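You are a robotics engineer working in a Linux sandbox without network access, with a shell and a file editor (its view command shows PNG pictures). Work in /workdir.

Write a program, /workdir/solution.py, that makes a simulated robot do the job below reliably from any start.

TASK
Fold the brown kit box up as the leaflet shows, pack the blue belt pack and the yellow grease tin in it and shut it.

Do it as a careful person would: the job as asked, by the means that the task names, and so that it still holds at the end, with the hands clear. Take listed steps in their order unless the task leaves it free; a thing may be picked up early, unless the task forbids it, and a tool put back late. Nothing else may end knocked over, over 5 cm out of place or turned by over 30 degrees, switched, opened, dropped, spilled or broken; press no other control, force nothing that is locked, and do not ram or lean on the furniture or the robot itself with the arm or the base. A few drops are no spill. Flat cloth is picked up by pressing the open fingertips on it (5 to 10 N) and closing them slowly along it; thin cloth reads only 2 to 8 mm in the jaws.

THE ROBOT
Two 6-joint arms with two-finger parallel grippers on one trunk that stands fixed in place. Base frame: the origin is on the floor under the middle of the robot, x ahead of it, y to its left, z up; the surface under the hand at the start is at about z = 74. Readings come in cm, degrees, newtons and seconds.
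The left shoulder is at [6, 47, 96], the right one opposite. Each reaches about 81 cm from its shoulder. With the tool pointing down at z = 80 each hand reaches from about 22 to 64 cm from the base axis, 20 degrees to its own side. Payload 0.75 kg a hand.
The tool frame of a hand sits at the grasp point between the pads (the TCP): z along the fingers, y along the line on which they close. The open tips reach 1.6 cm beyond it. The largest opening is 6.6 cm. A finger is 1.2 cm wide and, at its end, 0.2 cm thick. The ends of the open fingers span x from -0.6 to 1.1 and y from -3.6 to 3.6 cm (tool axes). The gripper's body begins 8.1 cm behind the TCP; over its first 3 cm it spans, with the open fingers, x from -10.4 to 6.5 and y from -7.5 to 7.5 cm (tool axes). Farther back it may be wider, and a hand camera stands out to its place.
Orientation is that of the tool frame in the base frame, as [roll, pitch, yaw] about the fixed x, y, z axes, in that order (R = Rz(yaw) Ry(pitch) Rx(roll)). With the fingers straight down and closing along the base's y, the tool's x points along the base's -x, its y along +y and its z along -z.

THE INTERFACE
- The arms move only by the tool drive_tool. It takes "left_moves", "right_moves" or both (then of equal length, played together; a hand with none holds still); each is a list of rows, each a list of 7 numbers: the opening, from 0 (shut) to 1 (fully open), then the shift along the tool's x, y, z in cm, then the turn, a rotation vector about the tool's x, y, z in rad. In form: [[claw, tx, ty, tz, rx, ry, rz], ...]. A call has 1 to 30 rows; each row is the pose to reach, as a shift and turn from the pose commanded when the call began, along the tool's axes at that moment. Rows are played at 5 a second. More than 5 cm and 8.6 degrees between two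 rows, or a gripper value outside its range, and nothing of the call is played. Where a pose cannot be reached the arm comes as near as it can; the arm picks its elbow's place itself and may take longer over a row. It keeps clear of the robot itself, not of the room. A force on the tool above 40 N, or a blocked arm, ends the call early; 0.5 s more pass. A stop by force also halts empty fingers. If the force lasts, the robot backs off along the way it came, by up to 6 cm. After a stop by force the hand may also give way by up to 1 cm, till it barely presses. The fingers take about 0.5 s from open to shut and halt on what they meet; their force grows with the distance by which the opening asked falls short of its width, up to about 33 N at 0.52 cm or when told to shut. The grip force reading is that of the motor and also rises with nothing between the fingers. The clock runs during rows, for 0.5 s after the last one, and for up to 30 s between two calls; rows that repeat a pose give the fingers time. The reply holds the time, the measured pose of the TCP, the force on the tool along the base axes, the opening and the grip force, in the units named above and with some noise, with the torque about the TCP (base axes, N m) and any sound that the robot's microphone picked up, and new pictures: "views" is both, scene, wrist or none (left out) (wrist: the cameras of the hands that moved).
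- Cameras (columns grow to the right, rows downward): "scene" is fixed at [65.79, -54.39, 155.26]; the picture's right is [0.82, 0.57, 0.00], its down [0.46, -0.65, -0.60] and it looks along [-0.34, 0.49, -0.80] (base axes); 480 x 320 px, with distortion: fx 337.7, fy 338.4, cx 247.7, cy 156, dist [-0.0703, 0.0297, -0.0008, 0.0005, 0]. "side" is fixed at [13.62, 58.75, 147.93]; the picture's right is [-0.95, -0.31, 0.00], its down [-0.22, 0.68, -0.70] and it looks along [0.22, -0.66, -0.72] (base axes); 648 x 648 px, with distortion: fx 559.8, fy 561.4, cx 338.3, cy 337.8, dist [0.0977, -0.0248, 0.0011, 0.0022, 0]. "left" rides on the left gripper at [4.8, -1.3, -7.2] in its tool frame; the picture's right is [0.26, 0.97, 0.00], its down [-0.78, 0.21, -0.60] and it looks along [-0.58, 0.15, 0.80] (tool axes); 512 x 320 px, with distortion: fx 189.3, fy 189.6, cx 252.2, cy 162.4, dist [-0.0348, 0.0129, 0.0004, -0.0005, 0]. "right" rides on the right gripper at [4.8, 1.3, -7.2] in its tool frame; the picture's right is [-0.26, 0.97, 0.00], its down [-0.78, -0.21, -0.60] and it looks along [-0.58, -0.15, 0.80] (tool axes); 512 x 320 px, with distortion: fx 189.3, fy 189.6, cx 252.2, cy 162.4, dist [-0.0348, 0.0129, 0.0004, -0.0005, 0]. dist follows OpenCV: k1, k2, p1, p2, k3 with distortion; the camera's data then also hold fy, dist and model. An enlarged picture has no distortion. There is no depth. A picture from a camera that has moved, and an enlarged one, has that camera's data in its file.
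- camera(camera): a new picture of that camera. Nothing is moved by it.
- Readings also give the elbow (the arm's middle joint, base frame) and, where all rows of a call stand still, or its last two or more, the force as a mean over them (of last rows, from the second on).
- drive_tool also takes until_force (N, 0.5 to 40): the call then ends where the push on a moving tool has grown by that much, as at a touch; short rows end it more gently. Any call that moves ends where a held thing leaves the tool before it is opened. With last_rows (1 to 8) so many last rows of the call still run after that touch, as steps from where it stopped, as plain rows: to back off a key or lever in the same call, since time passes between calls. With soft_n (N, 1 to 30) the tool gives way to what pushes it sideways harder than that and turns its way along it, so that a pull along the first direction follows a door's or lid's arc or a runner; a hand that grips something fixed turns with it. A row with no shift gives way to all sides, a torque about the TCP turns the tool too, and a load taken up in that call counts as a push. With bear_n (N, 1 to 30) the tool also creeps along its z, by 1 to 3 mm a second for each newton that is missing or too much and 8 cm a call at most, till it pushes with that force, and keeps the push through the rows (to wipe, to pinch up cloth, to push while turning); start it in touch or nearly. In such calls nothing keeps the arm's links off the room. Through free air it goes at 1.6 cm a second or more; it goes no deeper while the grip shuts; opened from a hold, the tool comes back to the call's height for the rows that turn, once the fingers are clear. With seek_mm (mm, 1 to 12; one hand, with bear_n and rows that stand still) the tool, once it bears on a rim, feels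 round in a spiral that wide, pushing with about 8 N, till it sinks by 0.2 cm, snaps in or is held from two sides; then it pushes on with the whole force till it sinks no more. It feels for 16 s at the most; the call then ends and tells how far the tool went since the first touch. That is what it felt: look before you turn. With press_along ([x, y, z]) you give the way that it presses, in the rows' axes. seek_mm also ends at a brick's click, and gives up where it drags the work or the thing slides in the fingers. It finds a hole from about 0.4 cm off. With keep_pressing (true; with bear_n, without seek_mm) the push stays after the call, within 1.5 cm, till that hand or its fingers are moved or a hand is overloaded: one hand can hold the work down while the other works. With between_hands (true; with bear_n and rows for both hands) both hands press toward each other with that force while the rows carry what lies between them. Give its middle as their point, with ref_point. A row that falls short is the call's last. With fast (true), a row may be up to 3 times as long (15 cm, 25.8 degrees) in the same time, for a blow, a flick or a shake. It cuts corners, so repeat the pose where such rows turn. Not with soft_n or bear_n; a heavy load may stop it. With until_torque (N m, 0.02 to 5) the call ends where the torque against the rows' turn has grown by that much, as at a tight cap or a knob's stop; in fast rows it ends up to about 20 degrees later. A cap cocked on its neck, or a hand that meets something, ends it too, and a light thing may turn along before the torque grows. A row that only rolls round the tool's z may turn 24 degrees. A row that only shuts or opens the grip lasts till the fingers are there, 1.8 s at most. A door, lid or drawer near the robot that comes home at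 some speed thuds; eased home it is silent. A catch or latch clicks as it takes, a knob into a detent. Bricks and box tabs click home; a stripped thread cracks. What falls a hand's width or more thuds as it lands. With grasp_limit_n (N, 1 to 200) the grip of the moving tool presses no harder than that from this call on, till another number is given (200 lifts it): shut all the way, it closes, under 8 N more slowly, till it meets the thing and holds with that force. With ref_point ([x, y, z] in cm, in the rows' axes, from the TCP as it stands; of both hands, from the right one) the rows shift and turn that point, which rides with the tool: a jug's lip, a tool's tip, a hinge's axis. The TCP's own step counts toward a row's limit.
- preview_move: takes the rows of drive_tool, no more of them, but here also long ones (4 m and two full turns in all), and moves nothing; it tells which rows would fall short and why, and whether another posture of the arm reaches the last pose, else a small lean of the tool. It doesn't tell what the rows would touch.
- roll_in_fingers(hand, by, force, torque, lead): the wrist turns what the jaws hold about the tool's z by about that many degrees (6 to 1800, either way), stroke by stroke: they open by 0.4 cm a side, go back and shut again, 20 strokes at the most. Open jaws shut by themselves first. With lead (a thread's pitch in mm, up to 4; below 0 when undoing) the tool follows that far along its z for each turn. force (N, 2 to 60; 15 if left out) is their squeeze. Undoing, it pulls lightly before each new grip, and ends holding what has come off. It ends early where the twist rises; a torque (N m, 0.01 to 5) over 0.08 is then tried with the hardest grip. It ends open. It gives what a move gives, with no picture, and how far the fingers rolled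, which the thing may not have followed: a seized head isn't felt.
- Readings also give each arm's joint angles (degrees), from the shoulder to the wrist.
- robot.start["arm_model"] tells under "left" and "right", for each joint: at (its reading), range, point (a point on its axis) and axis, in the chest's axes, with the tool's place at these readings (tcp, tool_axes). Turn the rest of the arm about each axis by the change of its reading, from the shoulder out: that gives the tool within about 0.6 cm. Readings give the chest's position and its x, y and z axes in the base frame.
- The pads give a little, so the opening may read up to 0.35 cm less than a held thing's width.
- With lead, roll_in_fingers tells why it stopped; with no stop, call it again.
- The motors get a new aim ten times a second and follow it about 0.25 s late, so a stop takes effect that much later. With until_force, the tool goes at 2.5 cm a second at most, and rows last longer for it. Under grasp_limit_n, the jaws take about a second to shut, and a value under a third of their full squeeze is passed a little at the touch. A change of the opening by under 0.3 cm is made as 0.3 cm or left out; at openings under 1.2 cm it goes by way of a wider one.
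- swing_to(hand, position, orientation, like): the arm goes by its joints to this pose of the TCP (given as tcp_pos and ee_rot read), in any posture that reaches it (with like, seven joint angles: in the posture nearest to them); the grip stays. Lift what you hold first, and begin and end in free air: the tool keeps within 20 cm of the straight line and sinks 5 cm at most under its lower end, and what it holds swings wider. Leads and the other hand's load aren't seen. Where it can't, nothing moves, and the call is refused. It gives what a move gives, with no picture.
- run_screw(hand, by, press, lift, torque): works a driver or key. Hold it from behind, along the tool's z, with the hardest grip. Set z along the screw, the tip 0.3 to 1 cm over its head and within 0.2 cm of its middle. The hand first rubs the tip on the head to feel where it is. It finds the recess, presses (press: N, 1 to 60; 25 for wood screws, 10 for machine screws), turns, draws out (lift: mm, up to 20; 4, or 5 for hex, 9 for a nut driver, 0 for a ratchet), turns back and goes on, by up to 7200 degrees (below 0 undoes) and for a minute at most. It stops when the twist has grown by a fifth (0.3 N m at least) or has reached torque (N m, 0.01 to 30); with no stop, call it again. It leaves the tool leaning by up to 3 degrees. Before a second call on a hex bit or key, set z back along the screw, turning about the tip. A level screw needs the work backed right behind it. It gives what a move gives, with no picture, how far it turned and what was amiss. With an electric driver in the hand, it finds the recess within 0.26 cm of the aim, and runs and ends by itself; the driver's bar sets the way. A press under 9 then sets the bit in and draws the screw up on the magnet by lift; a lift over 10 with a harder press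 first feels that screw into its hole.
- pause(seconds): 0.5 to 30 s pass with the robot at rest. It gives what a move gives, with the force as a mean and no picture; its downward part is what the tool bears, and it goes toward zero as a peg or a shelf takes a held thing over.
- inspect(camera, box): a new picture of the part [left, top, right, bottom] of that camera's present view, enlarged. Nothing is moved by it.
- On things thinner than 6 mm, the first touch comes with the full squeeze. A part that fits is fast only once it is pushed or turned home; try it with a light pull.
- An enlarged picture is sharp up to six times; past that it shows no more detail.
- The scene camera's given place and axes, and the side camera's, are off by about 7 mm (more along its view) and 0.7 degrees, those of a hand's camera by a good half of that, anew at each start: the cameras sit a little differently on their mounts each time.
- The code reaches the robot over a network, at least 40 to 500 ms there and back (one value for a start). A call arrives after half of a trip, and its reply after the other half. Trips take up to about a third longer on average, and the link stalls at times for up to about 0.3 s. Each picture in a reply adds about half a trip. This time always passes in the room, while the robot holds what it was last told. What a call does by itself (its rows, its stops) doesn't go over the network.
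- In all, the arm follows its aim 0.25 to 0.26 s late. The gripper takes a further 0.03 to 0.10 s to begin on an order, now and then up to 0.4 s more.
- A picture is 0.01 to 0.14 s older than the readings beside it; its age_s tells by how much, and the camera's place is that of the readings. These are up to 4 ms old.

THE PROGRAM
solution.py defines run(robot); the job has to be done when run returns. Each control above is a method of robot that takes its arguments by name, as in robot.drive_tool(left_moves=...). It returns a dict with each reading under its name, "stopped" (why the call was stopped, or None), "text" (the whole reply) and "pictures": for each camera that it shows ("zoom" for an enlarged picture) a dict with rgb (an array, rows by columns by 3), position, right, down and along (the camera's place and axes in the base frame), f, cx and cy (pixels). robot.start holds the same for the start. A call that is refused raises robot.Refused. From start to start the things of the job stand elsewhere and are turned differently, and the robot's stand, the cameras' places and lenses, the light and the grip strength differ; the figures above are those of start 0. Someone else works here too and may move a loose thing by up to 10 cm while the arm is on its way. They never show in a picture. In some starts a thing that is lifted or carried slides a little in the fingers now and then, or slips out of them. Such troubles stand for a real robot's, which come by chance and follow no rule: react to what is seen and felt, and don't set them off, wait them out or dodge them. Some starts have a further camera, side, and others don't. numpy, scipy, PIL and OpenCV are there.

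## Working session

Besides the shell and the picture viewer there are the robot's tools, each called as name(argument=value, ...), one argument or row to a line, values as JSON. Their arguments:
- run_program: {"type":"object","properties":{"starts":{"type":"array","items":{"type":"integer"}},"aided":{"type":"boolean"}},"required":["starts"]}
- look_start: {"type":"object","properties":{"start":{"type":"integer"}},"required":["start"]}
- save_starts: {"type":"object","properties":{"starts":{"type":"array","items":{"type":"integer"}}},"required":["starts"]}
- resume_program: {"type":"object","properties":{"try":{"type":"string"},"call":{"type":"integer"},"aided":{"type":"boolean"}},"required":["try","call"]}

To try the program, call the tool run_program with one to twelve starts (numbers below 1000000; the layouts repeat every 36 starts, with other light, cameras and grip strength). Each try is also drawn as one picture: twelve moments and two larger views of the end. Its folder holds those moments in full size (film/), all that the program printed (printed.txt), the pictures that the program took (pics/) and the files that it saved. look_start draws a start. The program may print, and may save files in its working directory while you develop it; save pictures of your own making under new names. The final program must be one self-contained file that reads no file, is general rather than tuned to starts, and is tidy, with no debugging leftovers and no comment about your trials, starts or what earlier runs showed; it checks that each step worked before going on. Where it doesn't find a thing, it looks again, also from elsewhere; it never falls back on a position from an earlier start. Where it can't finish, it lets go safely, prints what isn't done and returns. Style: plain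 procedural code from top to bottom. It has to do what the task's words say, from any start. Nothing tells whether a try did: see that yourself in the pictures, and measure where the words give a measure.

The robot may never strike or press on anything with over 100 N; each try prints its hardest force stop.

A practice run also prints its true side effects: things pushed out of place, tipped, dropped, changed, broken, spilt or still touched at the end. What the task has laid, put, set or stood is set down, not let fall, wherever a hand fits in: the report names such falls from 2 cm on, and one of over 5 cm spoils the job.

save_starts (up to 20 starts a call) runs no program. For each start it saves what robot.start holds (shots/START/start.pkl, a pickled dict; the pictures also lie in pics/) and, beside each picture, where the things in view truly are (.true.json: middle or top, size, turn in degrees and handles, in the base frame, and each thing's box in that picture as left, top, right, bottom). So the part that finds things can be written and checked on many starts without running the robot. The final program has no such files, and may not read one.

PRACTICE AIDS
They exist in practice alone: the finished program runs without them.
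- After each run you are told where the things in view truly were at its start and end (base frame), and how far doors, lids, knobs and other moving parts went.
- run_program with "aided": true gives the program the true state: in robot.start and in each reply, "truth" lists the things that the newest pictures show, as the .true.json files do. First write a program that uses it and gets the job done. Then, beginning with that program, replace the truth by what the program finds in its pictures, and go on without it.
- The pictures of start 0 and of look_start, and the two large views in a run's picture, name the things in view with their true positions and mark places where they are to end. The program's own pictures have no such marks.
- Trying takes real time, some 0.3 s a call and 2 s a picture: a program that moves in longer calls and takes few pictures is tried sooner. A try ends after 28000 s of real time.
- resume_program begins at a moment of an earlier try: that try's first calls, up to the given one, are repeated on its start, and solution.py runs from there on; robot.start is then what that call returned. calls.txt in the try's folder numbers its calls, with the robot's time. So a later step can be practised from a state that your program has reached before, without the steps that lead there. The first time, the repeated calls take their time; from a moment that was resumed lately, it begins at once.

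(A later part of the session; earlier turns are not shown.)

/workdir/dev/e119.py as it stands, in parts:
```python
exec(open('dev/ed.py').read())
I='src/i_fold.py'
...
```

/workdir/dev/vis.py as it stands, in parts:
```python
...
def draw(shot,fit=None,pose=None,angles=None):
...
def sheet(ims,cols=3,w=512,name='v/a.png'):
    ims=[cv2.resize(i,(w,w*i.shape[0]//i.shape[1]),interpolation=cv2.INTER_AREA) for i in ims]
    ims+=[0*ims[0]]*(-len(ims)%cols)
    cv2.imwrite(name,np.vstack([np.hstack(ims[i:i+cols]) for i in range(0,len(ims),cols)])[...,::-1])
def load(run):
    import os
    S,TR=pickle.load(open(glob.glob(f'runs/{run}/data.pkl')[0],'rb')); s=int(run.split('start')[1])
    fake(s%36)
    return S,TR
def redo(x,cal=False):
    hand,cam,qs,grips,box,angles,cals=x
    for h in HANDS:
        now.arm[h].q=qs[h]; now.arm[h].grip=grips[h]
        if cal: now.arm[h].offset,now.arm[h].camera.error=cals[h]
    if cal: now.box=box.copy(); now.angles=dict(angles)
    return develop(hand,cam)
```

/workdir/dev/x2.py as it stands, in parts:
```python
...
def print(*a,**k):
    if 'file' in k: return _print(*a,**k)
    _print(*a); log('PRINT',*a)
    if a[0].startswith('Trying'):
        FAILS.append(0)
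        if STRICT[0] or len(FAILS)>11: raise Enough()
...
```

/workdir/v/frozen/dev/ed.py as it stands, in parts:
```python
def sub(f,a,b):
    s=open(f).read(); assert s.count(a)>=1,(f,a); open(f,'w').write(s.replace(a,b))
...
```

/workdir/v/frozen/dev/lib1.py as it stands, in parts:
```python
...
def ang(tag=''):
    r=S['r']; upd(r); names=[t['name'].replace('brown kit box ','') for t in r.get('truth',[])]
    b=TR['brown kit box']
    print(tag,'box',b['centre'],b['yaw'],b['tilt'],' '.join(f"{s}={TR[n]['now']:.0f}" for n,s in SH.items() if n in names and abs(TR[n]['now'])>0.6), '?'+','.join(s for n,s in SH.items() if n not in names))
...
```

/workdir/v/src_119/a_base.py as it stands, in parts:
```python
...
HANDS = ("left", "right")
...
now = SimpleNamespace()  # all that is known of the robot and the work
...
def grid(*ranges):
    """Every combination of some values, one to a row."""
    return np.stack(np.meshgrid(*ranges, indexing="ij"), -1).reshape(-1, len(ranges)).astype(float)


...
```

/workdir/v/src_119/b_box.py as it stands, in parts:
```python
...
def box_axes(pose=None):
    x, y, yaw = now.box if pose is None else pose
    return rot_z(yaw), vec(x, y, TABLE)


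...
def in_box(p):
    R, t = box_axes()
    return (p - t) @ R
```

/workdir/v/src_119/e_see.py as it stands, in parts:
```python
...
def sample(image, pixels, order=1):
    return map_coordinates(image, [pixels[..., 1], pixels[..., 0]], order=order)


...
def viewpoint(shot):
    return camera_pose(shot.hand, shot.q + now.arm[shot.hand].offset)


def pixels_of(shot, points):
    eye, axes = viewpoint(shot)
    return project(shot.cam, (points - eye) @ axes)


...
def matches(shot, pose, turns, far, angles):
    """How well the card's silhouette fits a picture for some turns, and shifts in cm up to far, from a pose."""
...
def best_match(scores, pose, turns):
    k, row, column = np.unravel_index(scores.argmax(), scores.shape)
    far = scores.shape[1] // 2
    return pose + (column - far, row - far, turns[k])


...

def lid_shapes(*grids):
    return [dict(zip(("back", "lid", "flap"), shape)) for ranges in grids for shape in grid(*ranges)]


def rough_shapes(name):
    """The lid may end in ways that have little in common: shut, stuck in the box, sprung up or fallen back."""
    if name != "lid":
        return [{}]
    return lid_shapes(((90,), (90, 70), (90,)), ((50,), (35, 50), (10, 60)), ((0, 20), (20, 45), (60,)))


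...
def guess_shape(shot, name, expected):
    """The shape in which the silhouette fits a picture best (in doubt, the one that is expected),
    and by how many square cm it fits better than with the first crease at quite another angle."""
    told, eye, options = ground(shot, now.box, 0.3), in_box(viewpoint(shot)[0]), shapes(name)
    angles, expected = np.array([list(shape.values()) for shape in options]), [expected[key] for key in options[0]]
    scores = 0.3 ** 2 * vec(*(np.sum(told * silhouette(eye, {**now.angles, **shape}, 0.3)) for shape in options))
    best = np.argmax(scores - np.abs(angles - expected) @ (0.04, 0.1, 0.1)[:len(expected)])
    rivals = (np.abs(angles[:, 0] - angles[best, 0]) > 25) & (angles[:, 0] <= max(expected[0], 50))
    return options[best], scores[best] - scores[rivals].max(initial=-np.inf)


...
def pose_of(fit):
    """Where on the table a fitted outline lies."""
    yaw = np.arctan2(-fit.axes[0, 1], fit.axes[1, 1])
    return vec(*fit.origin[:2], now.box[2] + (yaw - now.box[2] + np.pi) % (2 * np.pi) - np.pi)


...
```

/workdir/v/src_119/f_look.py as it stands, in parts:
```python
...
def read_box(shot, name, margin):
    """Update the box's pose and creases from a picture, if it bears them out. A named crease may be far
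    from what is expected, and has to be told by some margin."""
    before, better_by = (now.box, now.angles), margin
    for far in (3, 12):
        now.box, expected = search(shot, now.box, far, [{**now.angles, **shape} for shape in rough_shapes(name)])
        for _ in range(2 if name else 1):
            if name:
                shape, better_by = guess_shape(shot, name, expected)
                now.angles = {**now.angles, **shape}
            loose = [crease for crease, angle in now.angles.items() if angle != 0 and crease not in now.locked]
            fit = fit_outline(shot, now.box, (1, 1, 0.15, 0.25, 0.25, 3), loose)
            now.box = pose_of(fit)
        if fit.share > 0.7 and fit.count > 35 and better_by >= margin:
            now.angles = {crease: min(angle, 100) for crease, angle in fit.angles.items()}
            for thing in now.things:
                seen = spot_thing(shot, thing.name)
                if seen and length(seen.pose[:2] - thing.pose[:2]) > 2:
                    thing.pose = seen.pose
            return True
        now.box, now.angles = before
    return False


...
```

```bash
cd /workdir && cat > dev/lid2.py <<'EOF'
exec(open('dev/vis.py').read())
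import glob,re
T=lambda f:float(re.findall(r'([\d.]+)\.pkl',f)[0])
ims=[]
run=sys.argv[1]
S,TR=load(run); st=pickle.load(open(max(glob.glob(f'runs/{run}/ck_*.pkl'),key=T),'rb'))
x=S[int(sys.argv[2])]
vars(now).update({k:v for k,v in st.items() if k!='arm'})
for h in HANDS: now.arm[h].camera=st['arm'][h].camera; now.arm[h].camera.cam=x[1] if h==x[0] else now.arm[h].camera.cam
shot=redo(x,True); box,ang=now.box.copy(),dict(now.angles)
print(box,{k:round(v) for k,v in ang.items()})
for far in (3,12):
    for shape in rough_shapes('lid'):
        turns = np.radians(np.arange(-4, 5) * far / 3)
        sc=matches(shot,box,turns,far,{**ang,**shape}); print(far,shape,round(sc.max(),1),best_match(sc,box,turns)-box)
_fo=fit_outline
def fit_outline(*a,**k):
    f=_fo(*a,**k); print('fit',round(f.share,2),f.count,pose_of(f)-box,{k:round(f.angles[k]) for k in('back','lid','flap')}); ims.append(draw(shot,f)); return f
_gs=guess_shape
def guess_shape(*a):
    r=_gs(*a); print('guess',r); return r
print(read_box(shot,'lid',5))
sheet(ims,2,640)
EOF
python3 dev/lid2.py 119_start164 61
```

```text
[48.44  7.47  6.23] {'floor': 0, 'front': 90, 'top': 90, 'inner': 90, 'back': 50, 'lid': 50, 'flap': 63, ('side', 1): 90, ('ear', 1, 1): 90, ('ear', 1, -1): 90, ('wing', 1): 89, ('side', -1): 90, ('ear', -1, 1): 91, ('ear', -1, -1): 90, ('wing', -1): 87}
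3 {'back': np.float64(90.0), 'lid': np.float64(90.0), 'flap': np.float64(90.0)} 480.6 [0. 0. 0.]
3 {'back': np.float64(90.0), 'lid': np.float64(70.0), 'flap': np.float64(90.0)} 428.4 [-1.    0.   -0.02]
3 {'back': np.float64(50.0), 'lid': np.float64(35.0), 'flap': np.float64(10.0)} 490.6 [0.   0.   0.07]
3 {'back': np.float64(50.0), 'lid': np.float64(35.0), 'flap': np.float64(60.0)} 490.6 [0.   0.   0.07]
3 {'back': np.float64(50.0), 'lid': np.float64(50.0), 'flap': np.float64(10.0)} 394.2 [-1.    0.    0.07]
3 {'back': np.float64(50.0), 'lid': np.float64(50.0), 'flap': np.float64(60.0)} 394.2 [-1.    0.    0.07]
3 {'back': np.float64(0.0), 'lid': np.float64(20.0), 'flap': np.float64(60.0)} 478.0 [0. 0. 0.]
3 {'back': np.float64(0.0), 'lid': np.float64(45.0), 'flap': np.float64(60.0)} 493.0 [ 0.    0.   -0.07]
3 {'back': np.float64(20.0), 'lid': np.float64(20.0), 'flap': np.float64(60.0)} 502.8 [ 0.    0.   -0.07]
3 {'back': np.float64(20.0), 'lid': np.float64(45.0), 'flap': np.float64(60.0)} 552.1 [ 0.    0.   -0.05]
12 {'back': np.float64(90.0), 'lid': np.float64(90.0), 'flap': np.float64(90.0)} 480.6 [0. 0. 0.]
12 {'back': np.float64(90.0), 'lid': np.float64(70.0), 'flap': np.float64(90.0)} 427.7 [-1.  0.  0.]
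12 {'back': np.float64(50.0), 'lid': np.float64(35.0), 'flap': np.float64(10.0)} 544.9 [ 0.   -1.    0.21]
12 {'back': np.float64(50.0), 'lid': np.float64(35.0), 'flap': np.float64(60.0)} 544.9 [ 0.   -1.    0.21]
12 {'back': np.float64(50.0), 'lid': np.float64(50.0), 'flap': np.float64(10.0)} 486.3 [ 0.   -1.    0.21]
12 {'back': np.float64(50.0), 'lid': np.float64(50.0), 'flap': np.float64(60.0)} 486.3 [ 0.   -1.    0.21]
12 {'back': np.float64(0.0), 'lid': np.float64(20.0), 'flap': np.float64(60.0)} 478.0 [0. 0. 0.]
12 {'back': np.float64(0.0), 'lid': np.float64(45.0), 'flap': np.float64(60.0)} 497.9 [ 0.    0.   -0.14]
12 {'back': np.float64(20.0), 'lid': np.float64(20.0), 'flap': np.float64(60.0)} 506.8 [ 0.    0.   -0.14]
12 {'back': np.float64(20.0), 'lid': np.float64(45.0), 'flap': np.float64(60.0)} 546.8 [ 0.    0.   -0.07]
guess ({'back': np.float64(12.0), 'lid': np.float64(42.0), 'flap': np.float64(60.0)}, np.float64(0.5907348632812273))
fit 0.88 112 [-0.18 -0.06  0.  ] {'back': 13, 'lid': 42, 'flap': 60}
guess ({'back': np.float64(24.0), 'lid': np.float64(42.0), 'flap': np.float64(60.0)}, np.float64(inf))
fit 0.89 114 [-0.18 -0.06  0.  ] {'back': 24, 'lid': 42, 'flap': 60}
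True
```

View /workdir/v/a.png

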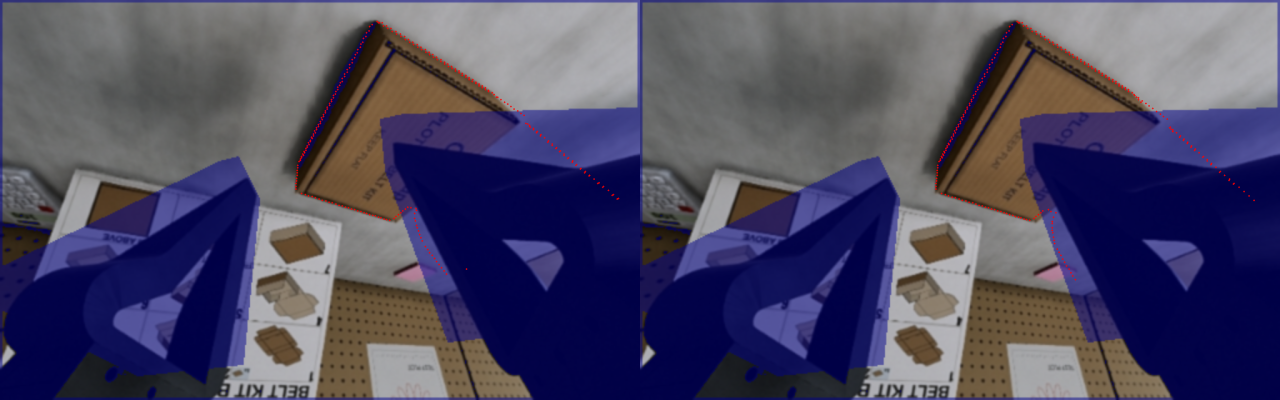

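```bash
cd /workdir && python3 - <<'EOF'
import json,glob
f=sorted(glob.glob('shots/20/pics/*scene*.true.json'))[0]
d=json.load(open(f))
print(type(d)); 
for t in (d if isinstance(d,list) else d.get('things',d)): print(str(t)[:200])
EOF
grep -n "now.table" src/*.py; cat dev/x2.py | head -80
```

```text
<class 'dict'>
{'name': 'brown kit box', 'centre': [40.8, 4.3, 74.1], 'size': [18.3, 15.3, 0.3], 'yaw': -29.0, 'tilt': 0, 'foot_top_z': [74.0, 74.3], 'box': [183, 127, 272, 173]}
{'name': 'blue belt pack', 'centre': [38.6, -22.1, 75.0], 'size': [10.0, 4.8, 2.0], 'yaw': -156.0, 'tilt': 0, 'foot_top_z': [74.0, 76.0], 'box': [216, 202, 272, 246]}
{'name': 'brown kit box inside', 'top': [40.9, 4.5, 74.3], 'size': [15.6, 11.6], 'yaw': -29.0}
{'name': 'yellow grease tin', 'centre': [50.8, -35.7, 75.0], 'size': [4.7, 4.7, 2.0], 'yaw': 73.0, 'tilt': 0, 'foot_top_z': [74.0, 76.0], 'box': [316, 252, 344, 281]}
{'name': 'brown kit box left side', 'centre': [30.5, 10.1, 74.1], 'moves': 'turns', 'axis': [0.49, 0.87, 0.0], 'pivot': [32.8, 8.8, 74.1], 'now': -0.0, 'shut_open': [90.0, 0.0], 'box': [162, 125, 204,
{'name': 'brown kit box front wall', 'centre': [35.8, -4.7, 74.1], 'moves': 'turns', 'axis': [-0.87, 0.49, 0.0], 'pivot': [37.1, -2.4, 74.1], 'now': -0.0, 'shut_open': [90.0, 0.0], 'box': [172, 160, 2
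{'name': 'brown kit box left front ear', 'centre': [25.5, 1.1, 74.1], 'handles': [[25.3, -1.4, 74.1]], 'moves': 'turns', 'axis': [-0.87, 0.49, 0.0], 'pivot': [26.9, 3.7, 74.1], 'now': -0.0, 'shut_open
{'name': 'brown kit box wall top', 'centre': [34.3, -7.3, 74.1], 'moves': 'turns', 'axis': [-0.87, 0.49, 0.0], 'pivot': [34.5, -7.0, 74.1], 'now': -0.0, 'shut_open': [90.0, 0.0], 'box': [173, 175, 249
{'name': 'brown kit box inner wall', 'centre': [32.9, -9.9, 74.1], 'handles': [[32.0, -11.5, 74.1]], 'moves': 'turns', 'axis': [-0.87, 0.49, 0.0], 'pivot': [34.2, -7.6, 74.1], 'now': -0.0, 'shut_open'
{'name': 'brown kit box back wall', 'centre': [45.8, 13.3, 74.1], 'moves': 'turns', 'axis': [0.87, -0.49, 0.0], 'pivot': [44.5, 11.0, 74.1], 'now': -0.0, 'shut_open': [90.0, 0.0], 'box': [205, 116, 27
{'name': 'brown kit box left back ear', 'centre': [35.5, 19.0, 74.1], 'handles': [[37.5, 20.5, 74.1]], 'moves': 'turns', 'axis': [0.87, -0.49, 0.0], 'pivot': [34.0, 16.5, 74.1], 'now': 0.0, 'shut_open
{'name': 'brown kit box right side', 'centre': [51.1, -1.4, 74.1], 'moves': 'turns', 'axis': [-0.49, -0.87, 0.0], 'pivot': [48.8, -0.1, 74.1], 'now': -0.0, 'shut_open': [90.0, 0.0], 'box': [257, 137, 
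{'name': 'brown kit box right front ear', 'centre': [46.1, -10.4, 74.1], 'handles': [[44.7, -12.2, 74.1]], 'moves': 'turns', 'axis': [-0.87, 0.49, 0.0], 'pivot': [47.6, -7.9, 74.1], 'now': -0.0, 'shut
{'name': 'brown kit box right back ear', 'centre': [56.1, 7.5, 74.1], 'handles': [[56.8, 9.7, 74.1]], 'moves': 'turns', 'axis': [0.87, -0.49, 0.0], 'pivot': [54.8, 4.9, 74.1], 'now': 0.0, 'shut_open':
{'name': 'brown kit box lid', 'centre': [50.6, 21.9, 74.1], 'moves': 'turns', 'axis': [0.87, -0.49, 0.0], 'pivot': [47.1, 15.6, 74.1], 'now': 0.0, 'shut_open': [90.0, 0.0], 'box': [213, 93, 285, 125]}
{'name': 'brown kit box left lid wing', 'centre': [41.4, 27.4, 74.1], 'handles': [[40.5, 29.3, 74.1]], 'moves': 'turns', 'axis': [0.49, 0.87, 0.0], 'pivot': [43.0, 26.1, 74.1], 'now': 0.0, 'shut_open'
src/f_look.py:253:            now.table = find_table(shots)
src/g_plan.py:65:    return (points @ now.table.inward - now.table.corner).min(-1)
src/h_shift.py:33:            (now.leaflet.foot - points) @ now.table.inward[:, 0] + 6]

import traceback
sh=lambda n:n if isinstance(n,str) or n is None else n[0][0]+''.join('+-'[k<0] for k in n[1:])
def things_true(): upd(); return [(TR[n]['centre'],TR[n]['yaw'],TR[n].get('tilt')) for n in ('blue belt pack','yellow grease tin') if n in TR]
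def both():
    upd(); o=[]
    for n,k in SH.items():
        t,m=TR.get(n,{}).get('now',0),now.angles[KEY[n]]
        if (abs(t-LASTA.get(k,(0,0))[0])>2.5 or abs(m-LASTA.get(k,(0,0))[1])>4): o.append('%s=%.0f/%.0f'%(k,t,m)); LASTA[k]=(t,m)
    return ' '.join(o)
LASTA={}
def boxerr():
    b=tbox()
    if not b: return ''
    e=deg(now.box)-vec(*b[0],b[1]); e[2]=(e[2]+180)%360-180
    return '(%.0f,%.0f,%.0f) e(%.1f,%.1f,%.1f)'%(*deg(now.box),*e)
STRICT=[False]; FAILS=[]
class Enough(Exception): pass
def _act(r,plan):
    n=plan.job.name; ok=n not in still_open(['front'] if n=='top' else [n])
    log('DONE' if ok else 'FAILED',sh(n),both(),boxerr())
    if not ok:
        snap(); FAILS.append(n)
        if STRICT[0] or len(FAILS)>11: raise Enough()
for _n in ('raise_panel','turn_ear','lift_front','lock_front','shut_lid','pack'): hook(_n,after=_act)
WORK={k:(a,globals()[b.__name__],c) for k,(a,b,c) in WORK.items()}
def _hold(plan):
    s=plan.stops[0]; log('PLAN',sh(plan.job.name),plan.hand[0],'%.1f'%plan.cost,v1(s.tip[:2]),v1(s.R[:2,2]),s.side,'hold',v1(plan.helps[0][0].tip[:2]),v1(plan.helps[0][0].R[:2,2]))
hook('take_hold',before=_hold,after=lambda r,p: r or log('HOLD FAILED'))
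v1=lambda v:'('+','.join(('%.1f'%x).replace('.0','').replace('-0,','0,') for x in v)+')'
LF=[None,None]
hook('fit_outline',after=lambda r,*a: LF.__setitem__(0,r))
hook('guess_shape',after=lambda r,sht,n,e: LF.__setitem__(1,[*r[0].values(),r[1]]))
def _rb(r,shot,names,m):
    if not r: log('  read_box failed',shot.n,shot.hand,sh(names),'share %.2f'%LF[0].share,LF[0].count,names and np.array(LF[1]))
hook('read_box',after=_rb)
hook('slide_box',before=lambda g: log('SLIDE to',v1(deg(g))))
hook('drag',after=lambda r,g: r and log('  drag',boxerr())); hook('tow',after=lambda r,g: r and log('  tow',boxerr()))
hook('prise_once',after=lambda r,*a: log('  prise %.0f'%r))
hook('hoist_lid',after=lambda r,*a: log('  lift',angs(),'|',mine()))
hook('carry',after=lambda r,p: log('CARRY',p.job.name,p.hand[0],'%.1f'%p.cost,r,deg(p.job.thing.pose),things_true()))
hook('look_at_thing',after=lambda r,t,h: log('  seen',h[0],things_true()[t.name[0]=='g'] if len(things_true())>1 else '',t.name,deg(t.pose),deg(pose_in_box(t.pose))))
hook('survey',after=lambda r: log('leaflet',now.leaflet.foot,'edge',now.table.inward[:,0],now.table.corner,[deg(t.pose) for t in now.things]))
_print=print
def print(*a,**k):
    if 'file' in k: return _print(*a,**k)
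    _print(*a); log('PRINT',*a)
    if a[0].startswith('Trying'):
        FAILS.append(0)
        if STRICT[0] or len(FAILS)>11: raise Enough()
_run=run
def run(robot):
    try: _run(robot)
    except Enough: pass
    except Exception: log(traceback.format_exc()); raise
    finally: log('END',angs(),things_true()); dump()
import copy,base64
def _ck(*a):
    st={k:v for k,v in vars(now).items() if k not in ('robot','reading','failed')}
    pickle.dump(st,open('ck_%d_%.0f.pkl'%(CALLS[0],now.reading['time']),'wb'))
CALLS=[0]
hook('look_at_box',after=_ck); hook('survey',after=_ck); hook('look_at_thing',after=_ck)
def snap(tag=''):
    for c in ('scene','side'):
        cam=now.robot.start['pictures'].get(c) if 'pictures' in now.robot.start else None
        cam=cam or SNAPCAM.get(c)
        if not cam: continue
        eye,axes=given_pose(cam); u=project(cam,(world(0,SNAPY[0],5)-eye)@axes); r=cam['f']*19/length(world(0,0,0)-eye)
        H,W=(320,480) if c=='scene' else (648,648)
        b=[int(max(0,u[0]-r)),int(max(0,u[1]-r)),int(min(W,u[0]+r)),int(min(H,u[1]+r))]
        cv2.imwrite('snap_%04.0f%s_%s.png'%(now.reading['time'],tag,c),now.robot.inspect(camera=c,box=b)['pictures']['zoom']['rgb'][...,::-1])
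SNAPCAM={}; SNAPY=[4]
_play=play
def play(*a,**k):
    try: return _play(*a,**k)
    except Trouble: snap(); raise
VERBOSE=set(); INOP=[None]
_follow=follow
def some(keys): return ' '.join(w for w in angs().split() if w.split('=')[0] in keys.split())
def heard(): return re.findall('heard:.*',now.reading['text'])
```

```bash
cd /workdir && cat src/l_run.py && sed -n 1,60p src/a_base.py
```

```text
# ---------------------------------------------------------------- the whole job

# For each kind of work: how it is planned, how it is done, and the angle that it leaves.
WORK = {"side": (panel_job, raise_panel, 88), "ear": (ear_job, turn_ear, 90), "top": (lift_job, lift_front, 42),
        "front": (roll_job, lock_front, 90), "wing": (panel_job, raise_panel, 90),
        "flap": (panel_job, raise_panel, 75), "lid": (lid_job, shut_lid, 90),
        **dict.fromkeys(SIZES, (pack_job, pack, 0))}
LEAST = {"side": 85, "ear": 62, "top": 24, "wing": 84, "flap": 62}  # the least angles at which creases have to rest


def jobs_for(names, later=()):
    """Jobs as the card is now, and later ones as it will be by then."""
    jobs = [WORK[kind(name)][0](name, now.angles) for name in names]
    state = {**now.angles, **{name: WORK[kind(name)][2] for name in names}}
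    for name in later:
        jobs.append(WORK[kind(name)][0](name, state))
        state[name] = WORK[kind(name)][2]
    return jobs


def make_room(names, later):
    """Slide the box to where the work is easier. If it stays hard, set loose things aside or turn the box round."""
    def hard():
        return not best.goals or best.plan.cost > EASY + 0.5

    jobs = jobs_for(names, later)
    jobs, later = jobs[:len(names)], jobs[len(names):]
    if names[0] in SIZES and not any(len(index) for index, _, _ in jobs[0].picks.rated.values()):
        return draw_free(jobs[0].thing)
    best = best_slide(jobs, later, now.things, np.inf)
    if hard() and now.things and names[0] not in SIZES:
        cleared = best_slide(jobs, later, [], best.cost - 2.5)
        if cleared.goals:
            swept = cleared.plan.swept.reshape(-1, 3)
            needed = np.vstack([*along_slide(card_points(), cleared.goals), swept[swept[:, 2] < TABLE + 6]])
            barring = [thing for thing in now.things if thing_gap(thing, needed).min() < 3]
            if all([set_aside(thing, needed) for thing in barring]):
                best = cleared
    if hard():
        turned = best_slide(jobs, later, now.things, best.cost, roundabout_slide)
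        best = turned if turned.goals else best
    for goal in best.goals:
        if slide_is_clear(rim_points(), [goal], now.things):
            slide_box(goal)


def next_plan(names, later=()):
    """A plan for the easiest of some jobs; the box is moved first if none of them is easy where it is."""
    for limit in (EASY, 1.7 * EASY, 3 * EASY, np.inf):
        plan = min((choose(job, now.box, now.things, limit) for job in jobs_for(names)), key=lambda plan: plan.cost)
        if plan.hand:
            return plan
        if np.isfinite(limit):
            make_room(names, later)
    raise Trouble("there is no room to work on the %s" % kind(names[0]))


def still_open(names):
    """Which of some jobs still want doing; the front wall has to be lifted before it can be locked."""
    if names == ["front"]:
        return [] if now.locked else ["top"] if now.angles["front"] < LEAST["top"] else names
    if names == ["lid"]:
        return [] if now.shut else now.angles["back"] < 8 and still_open(WINGS) or names
    if names[0] in SIZES:
        return [thing.name for thing in now.things if thing.name in names]
    return [name for name in names if now.angles[name] < LEAST[kind(name)]]


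def work_on(names, later=()):
    """Do some jobs, the easiest first, each till it is seen or felt to be done."""
    name, troubled, now.failed = names[0], False, []
    for _ in range(len(names) + 8):
        try:
            if troubled:
                for hand in HANDS:
                    loosen(hand)
                look_at_box(name if name in PANELS else None)
            troubled, left = False, still_open(names)
            if not left:
                return
            plan = next_plan(left, [crease for crease in later if crease not in left])
            name = plan.job.name
            now.failed.append(plan)
            if not plan.helps or take_hold(plan):
                WORK[kind(name)][1](plan)
        except Trouble as trouble:
            print("Trying again, since", trouble)
            troubled = True
    if troubled or still_open(names):
        raise Trouble("the work on the %s keeps going wrong" % kind(name))


def run(robot):
    now.robot, now.reading = robot, robot.start
    now.arm = {hand: SimpleNamespace(offset=np.zeros(6), hold=None, load=0) for hand in HANDS}
    now.angles = dict.fromkeys(PANELS, 0.0)
    now.box, now.leaflet, now.things, now.packed = np.zeros(3), None, [], []
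    now.locked, now.clicks, now.shut, now.failed = [], 0, False, []
    for hand in HANDS:
        note_camera(hand, robot.start["pictures"][hand])
        take_over(hand)
    steps = [("finding the blank and the things", survey),
             ("raising the sides", work_on, SIDES, EARS + ["top"]),
             ("turning the ears in", work_on, EARS, ["top", "front"]),
             ("raising and locking the front wall", work_on, ["front"], ["front"]),
             ("raising the lid's wings and flap", work_on, WINGS + ["flap"]),
             *(("packing the " + name, work_on, [name], ["lid"]) for name in SIZES),
             ("shutting the lid", work_on, ["lid"])]
    try:
        while steps:
            steps[0][1](*steps[0][2:])
            steps.pop(0)
        print("The box is folded, packed and shut.")
    except (Trouble, robot.Refused) as trouble:
        print("Stopped, since %s. Not done: %s." % (trouble, ", ".join(step[0] for step in steps)))
    for hand in HANDS:
        try:
            loosen(hand)
            retire(hand)
        except (Trouble, robot.Refused) as trouble:
            print("The %s hand stays where it is, since %s." % (hand, trouble))
"""Fold the kit box, pack the belt pack and the grease tin in it, and shut it.

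Lengths are in cm. The box frame has its origin under the middle of the box's
floor, x toward the right side wall, y toward the lid and z up.
"""
import re
from itertools import product
from types import SimpleNamespace

import cv2
import numpy as np
from scipy.ndimage import map_coordinates, maximum_filter
from scipy.optimize import least_squares
from scipy.spatial import cKDTree
from scipy.spatial.distance import cdist
from scipy.spatial.transform import Rotation

TABLE = 74.0
HANDS = ("left", "right")
SIGN = {"left": -1, "right": 1}
OTHER = {"left": "right", "right": "left"}
AHEAD, BACK, UP = np.eye(3)  # x of the base frame, y of the box frame, z of both

now = SimpleNamespace()  # all that is known of the robot and the work


class Trouble(Exception):
    """A step that could not be done."""


# ---------------------------------------------------------------- small geometry

def vec(*values):
    return np.array(values, float)


def length(v):
    return np.linalg.norm(v, axis=-1)


def unit(v):
    return v / length(v)[..., None]


def turn(rotvec):
    return cv2.Rodrigues(np.asarray(rotvec, float))[0]


def rotvec_of(R):
    return Rotation.from_matrix(R).as_rotvec()


def rot_y(a):
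    c, s, o = np.cos(a), np.sin(a), np.zeros(np.shape(a))
    return np.stack([c, o, s, o, o + 1, o, -s, o, c], -1).reshape(*o.shape, 3, 3)


def rot_z(a):
    c, s, o = np.cos(a), np.sin(a), np.zeros(np.shape(a))
    return np.stack([c, -s, o, s, c, o, o, o, o + 1], -1).reshape(*o.shape, 3, 3)
```

```bash
cd /workdir && python3 - <<'EOF'
exec(open('dev/ed.py').read())
sub('src/e_see.py','''def lid_shapes(*grids):''','''def without_backdrop(shot):
    """A picture in which brown counts only where it hangs together with the box, unlike a brown wall behind it."""
    brown = ((shot.warmth > 0.22) * shot.clear).astype(np.uint8)
    patches = cv2.connectedComponents(cv2.dilate(brown, np.ones((7, 7))))[1]
    R, t = box_axes()
    own = sample(patches, pixels_of(shot, grid(range(-8, 9, 2), range(-6, 7, 2), (0, 4)) @ R.T + t), 0)
    return SimpleNamespace(**{**vars(shot), "clear": shot.clear * (np.isin(patches, own) | (brown == 0))})


def lid_shapes(*grids):''')
sub('src/e_see.py','''    rivals = (np.abs(angles[:, 0] - angles[best, 0]) > 25) & (angles[:, 0] <= max(expected[0], 50))''',
'''    rivals = (np.abs(angles[:, 0] - angles[best, 0]) > 25) & (angles[:, 0] <= max(expected[0], 50, 90 * (name == "lid")))''')
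sub('src/f_look.py','''    before, better_by = (now.box, now.angles), margin
''','''    before, better_by = (now.box, now.angles), margin
    shot = without_backdrop(shot) if name == "lid" else shot
''')
EOF
awk 'length>120' src/*.py
cat > dev/lid3.py <<'EOF'
exec(open('dev/vis.py').read())
import glob,re,os
T=lambda f:float(re.findall(r'([\d.]+)\.pkl',f)[0])
_gs=guess_shape; G=[0]
def guess_shape(*a):
    r=_gs(*a); G[0]=r[1]; return r
_wb=without_backdrop
for d in sys.argv[1:]:
    run=d.split('/')[-1]
    if not os.path.exists(d+'/data.pkl') or not glob.glob(d+'/ck_*.pkl'): continue
    S,TR=load(run); st=pickle.load(open(max(glob.glob(f'runs/{run}/ck_*.pkl'),key=T),'rb'))
    for i,x in enumerate(S):
        if x[5]['lid']!=50: continue
        vars(now).update({k:v for k,v in st.items() if k!='arm'})
        for h in HANDS: now.arm[h].camera=st['arm'][h].camera; now.arm[h].camera.cam=x[1] if h==x[0] else now.arm[h].camera.cam
        shot=redo(x,True); box,ang=now.box.copy(),dict(now.angles); o=[]
        for f in (lambda s:s,_wb):
            without_backdrop=f
            now.box,now.angles=box.copy(),dict(ang); ok=read_box(shot,'lid',5)
            o.append('%s %d/%d m%.0f'%(ok,round(now.angles['back']),round(now.angles['lid']),G[0]))
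        print(run,i,x[0],in_box(viewpoint(shot)[0]).round(),*o,sep=' | ',flush=True)
EOF
(timeout 500 python3 dev/lid3.py runs/11[6-9]_* > v/l1.txt 2>&1 &  timeout 500 python3 dev/lid3.py runs/11[0-5]_* > v/l2.txt 2>&1; wait); cat v/l1.txt v/l2.txt
```

```text
    rivals = (np.abs(angles[:, 0] - angles[best, 0]) > 25) & (angles[:, 0] <= max(expected[0], 50, 90 * (name == "lid")))
116_start163 | 60 | right | [ 12. -14.  25.] | True 90/78 m155 | True 90/78 m155
116_start172 | 66 | right | [-12. -14.  25.] | True 87/91 m38 | True 87/91 m38
117_start150 | 60 | right | [-12. -13.  25.] | True 88/90 m146 | True 88/90 m146
117_start154 | 71 | right | [-13. -14.  25.] | True 89/89 m137 | True 89/89 m137
117_start176 | 58 | right | [-12. -14.  24.] | True 87/91 m464 | True 87/91 m464
118_start156 | 66 | right | [-12. -14.  25.] | True 89/90 m137 | True 89/90 m137
118_start158 | 64 | right | [-13. -14.  25.] | True 85/92 m26 | True 85/92 m26
118_start159 | 73 | right | [-12. -14.  25.] | True 89/90 m192 | True 89/90 m192
118_start160 | 59 | right | [-13. -14.  25.] | True 87/91 m142 | True 87/91 m142
119_start164 | 61 | right | [-13. -15.  26.] | False 50/50 m-2 | False 50/50 m-2
119_start164 | 69 | right | [-13. -14.  26.] | True 87/91 m52 | True 87/91 m52
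119_start165 | 65 | right | [-12. -15.  26.] | True 87/91 m96 | True 87/91 m96
119_start167 | 54 | right | [-12. -14.  25.] | True 84/94 m123 | True 84/94 m123
119_start168 | 65 | left | [ 12. -14.  26.] | True 87/91 m105 | True 87/91 m105
111_start38 | 4 | left | [-12. -13.  25.] | True 87/91 m115 | True 87/91 m115
112_start49 | 4 | right | [-12. -14.  25.] | True 88/90 m378 | True 88/90 m378
113_start72 | 4 | left | [ 13. -14.  26.] | True 84/94 m69 | True 84/94 m69
114_start94 | 5 | right | [-12. -14.  25.] | True 87/95 m83 | True 87/95 m83
115_start101 | 59 | right | [-12. -14.  25.] | True 86/91 m125 | True 86/91 m125
115_start113 | 68 | right | [-13. -14.  25.] | True 87/91 m141 | True 87/91 m141
115_start125 | 66 | right | [ 12. -15.  25.] | True 90/72 m170 | True 90/72 m170
115_start125 | 68 | right | [ 12. -14.  25.] | True 89/72 m166 | True 89/72 m166
115_start125 | 70 | right | [ 12. -14.  25.] | True 86/90 m191 | True 86/90 m191
115_start135 | 84 | left | [ 12. -14.  26.] | True 85/92 m160 | True 85/92 m160
```

```bash
cd /workdir && cp v/src_119/e_see.py v/src_119/f_look.py src/ && python3 - <<'EOF'
exec(open('dev/ed.py').read())
sub('src/e_see.py','''    rivals = (np.abs(angles[:, 0] - angles[best, 0]) > 25) & (angles[:, 0] <= max(expected[0], 50))''',
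'''    possible = angles[:, 0] <= (90 if name == "lid" else max(expected[0], 50))
    rivals = possible & (np.abs(angles[:, 0] - angles[best, 0]) > 25)''')
EOF
diff -r src v/src_119; ./mk.sh dev/x2.py
```

```text
diff -r src/e_see.py v/src_119/e_see.py
213,214c213
<     possible = angles[:, 0] <= (90 if name == "lid" else max(expected[0], 50))
<     rivals = possible & (np.abs(angles[:, 0] - angles[best, 0]) > 25)
---
>     rivals = (np.abs(angles[:, 0] - angles[best, 0]) > 25) & (angles[:, 0] <= max(expected[0], 50))
```

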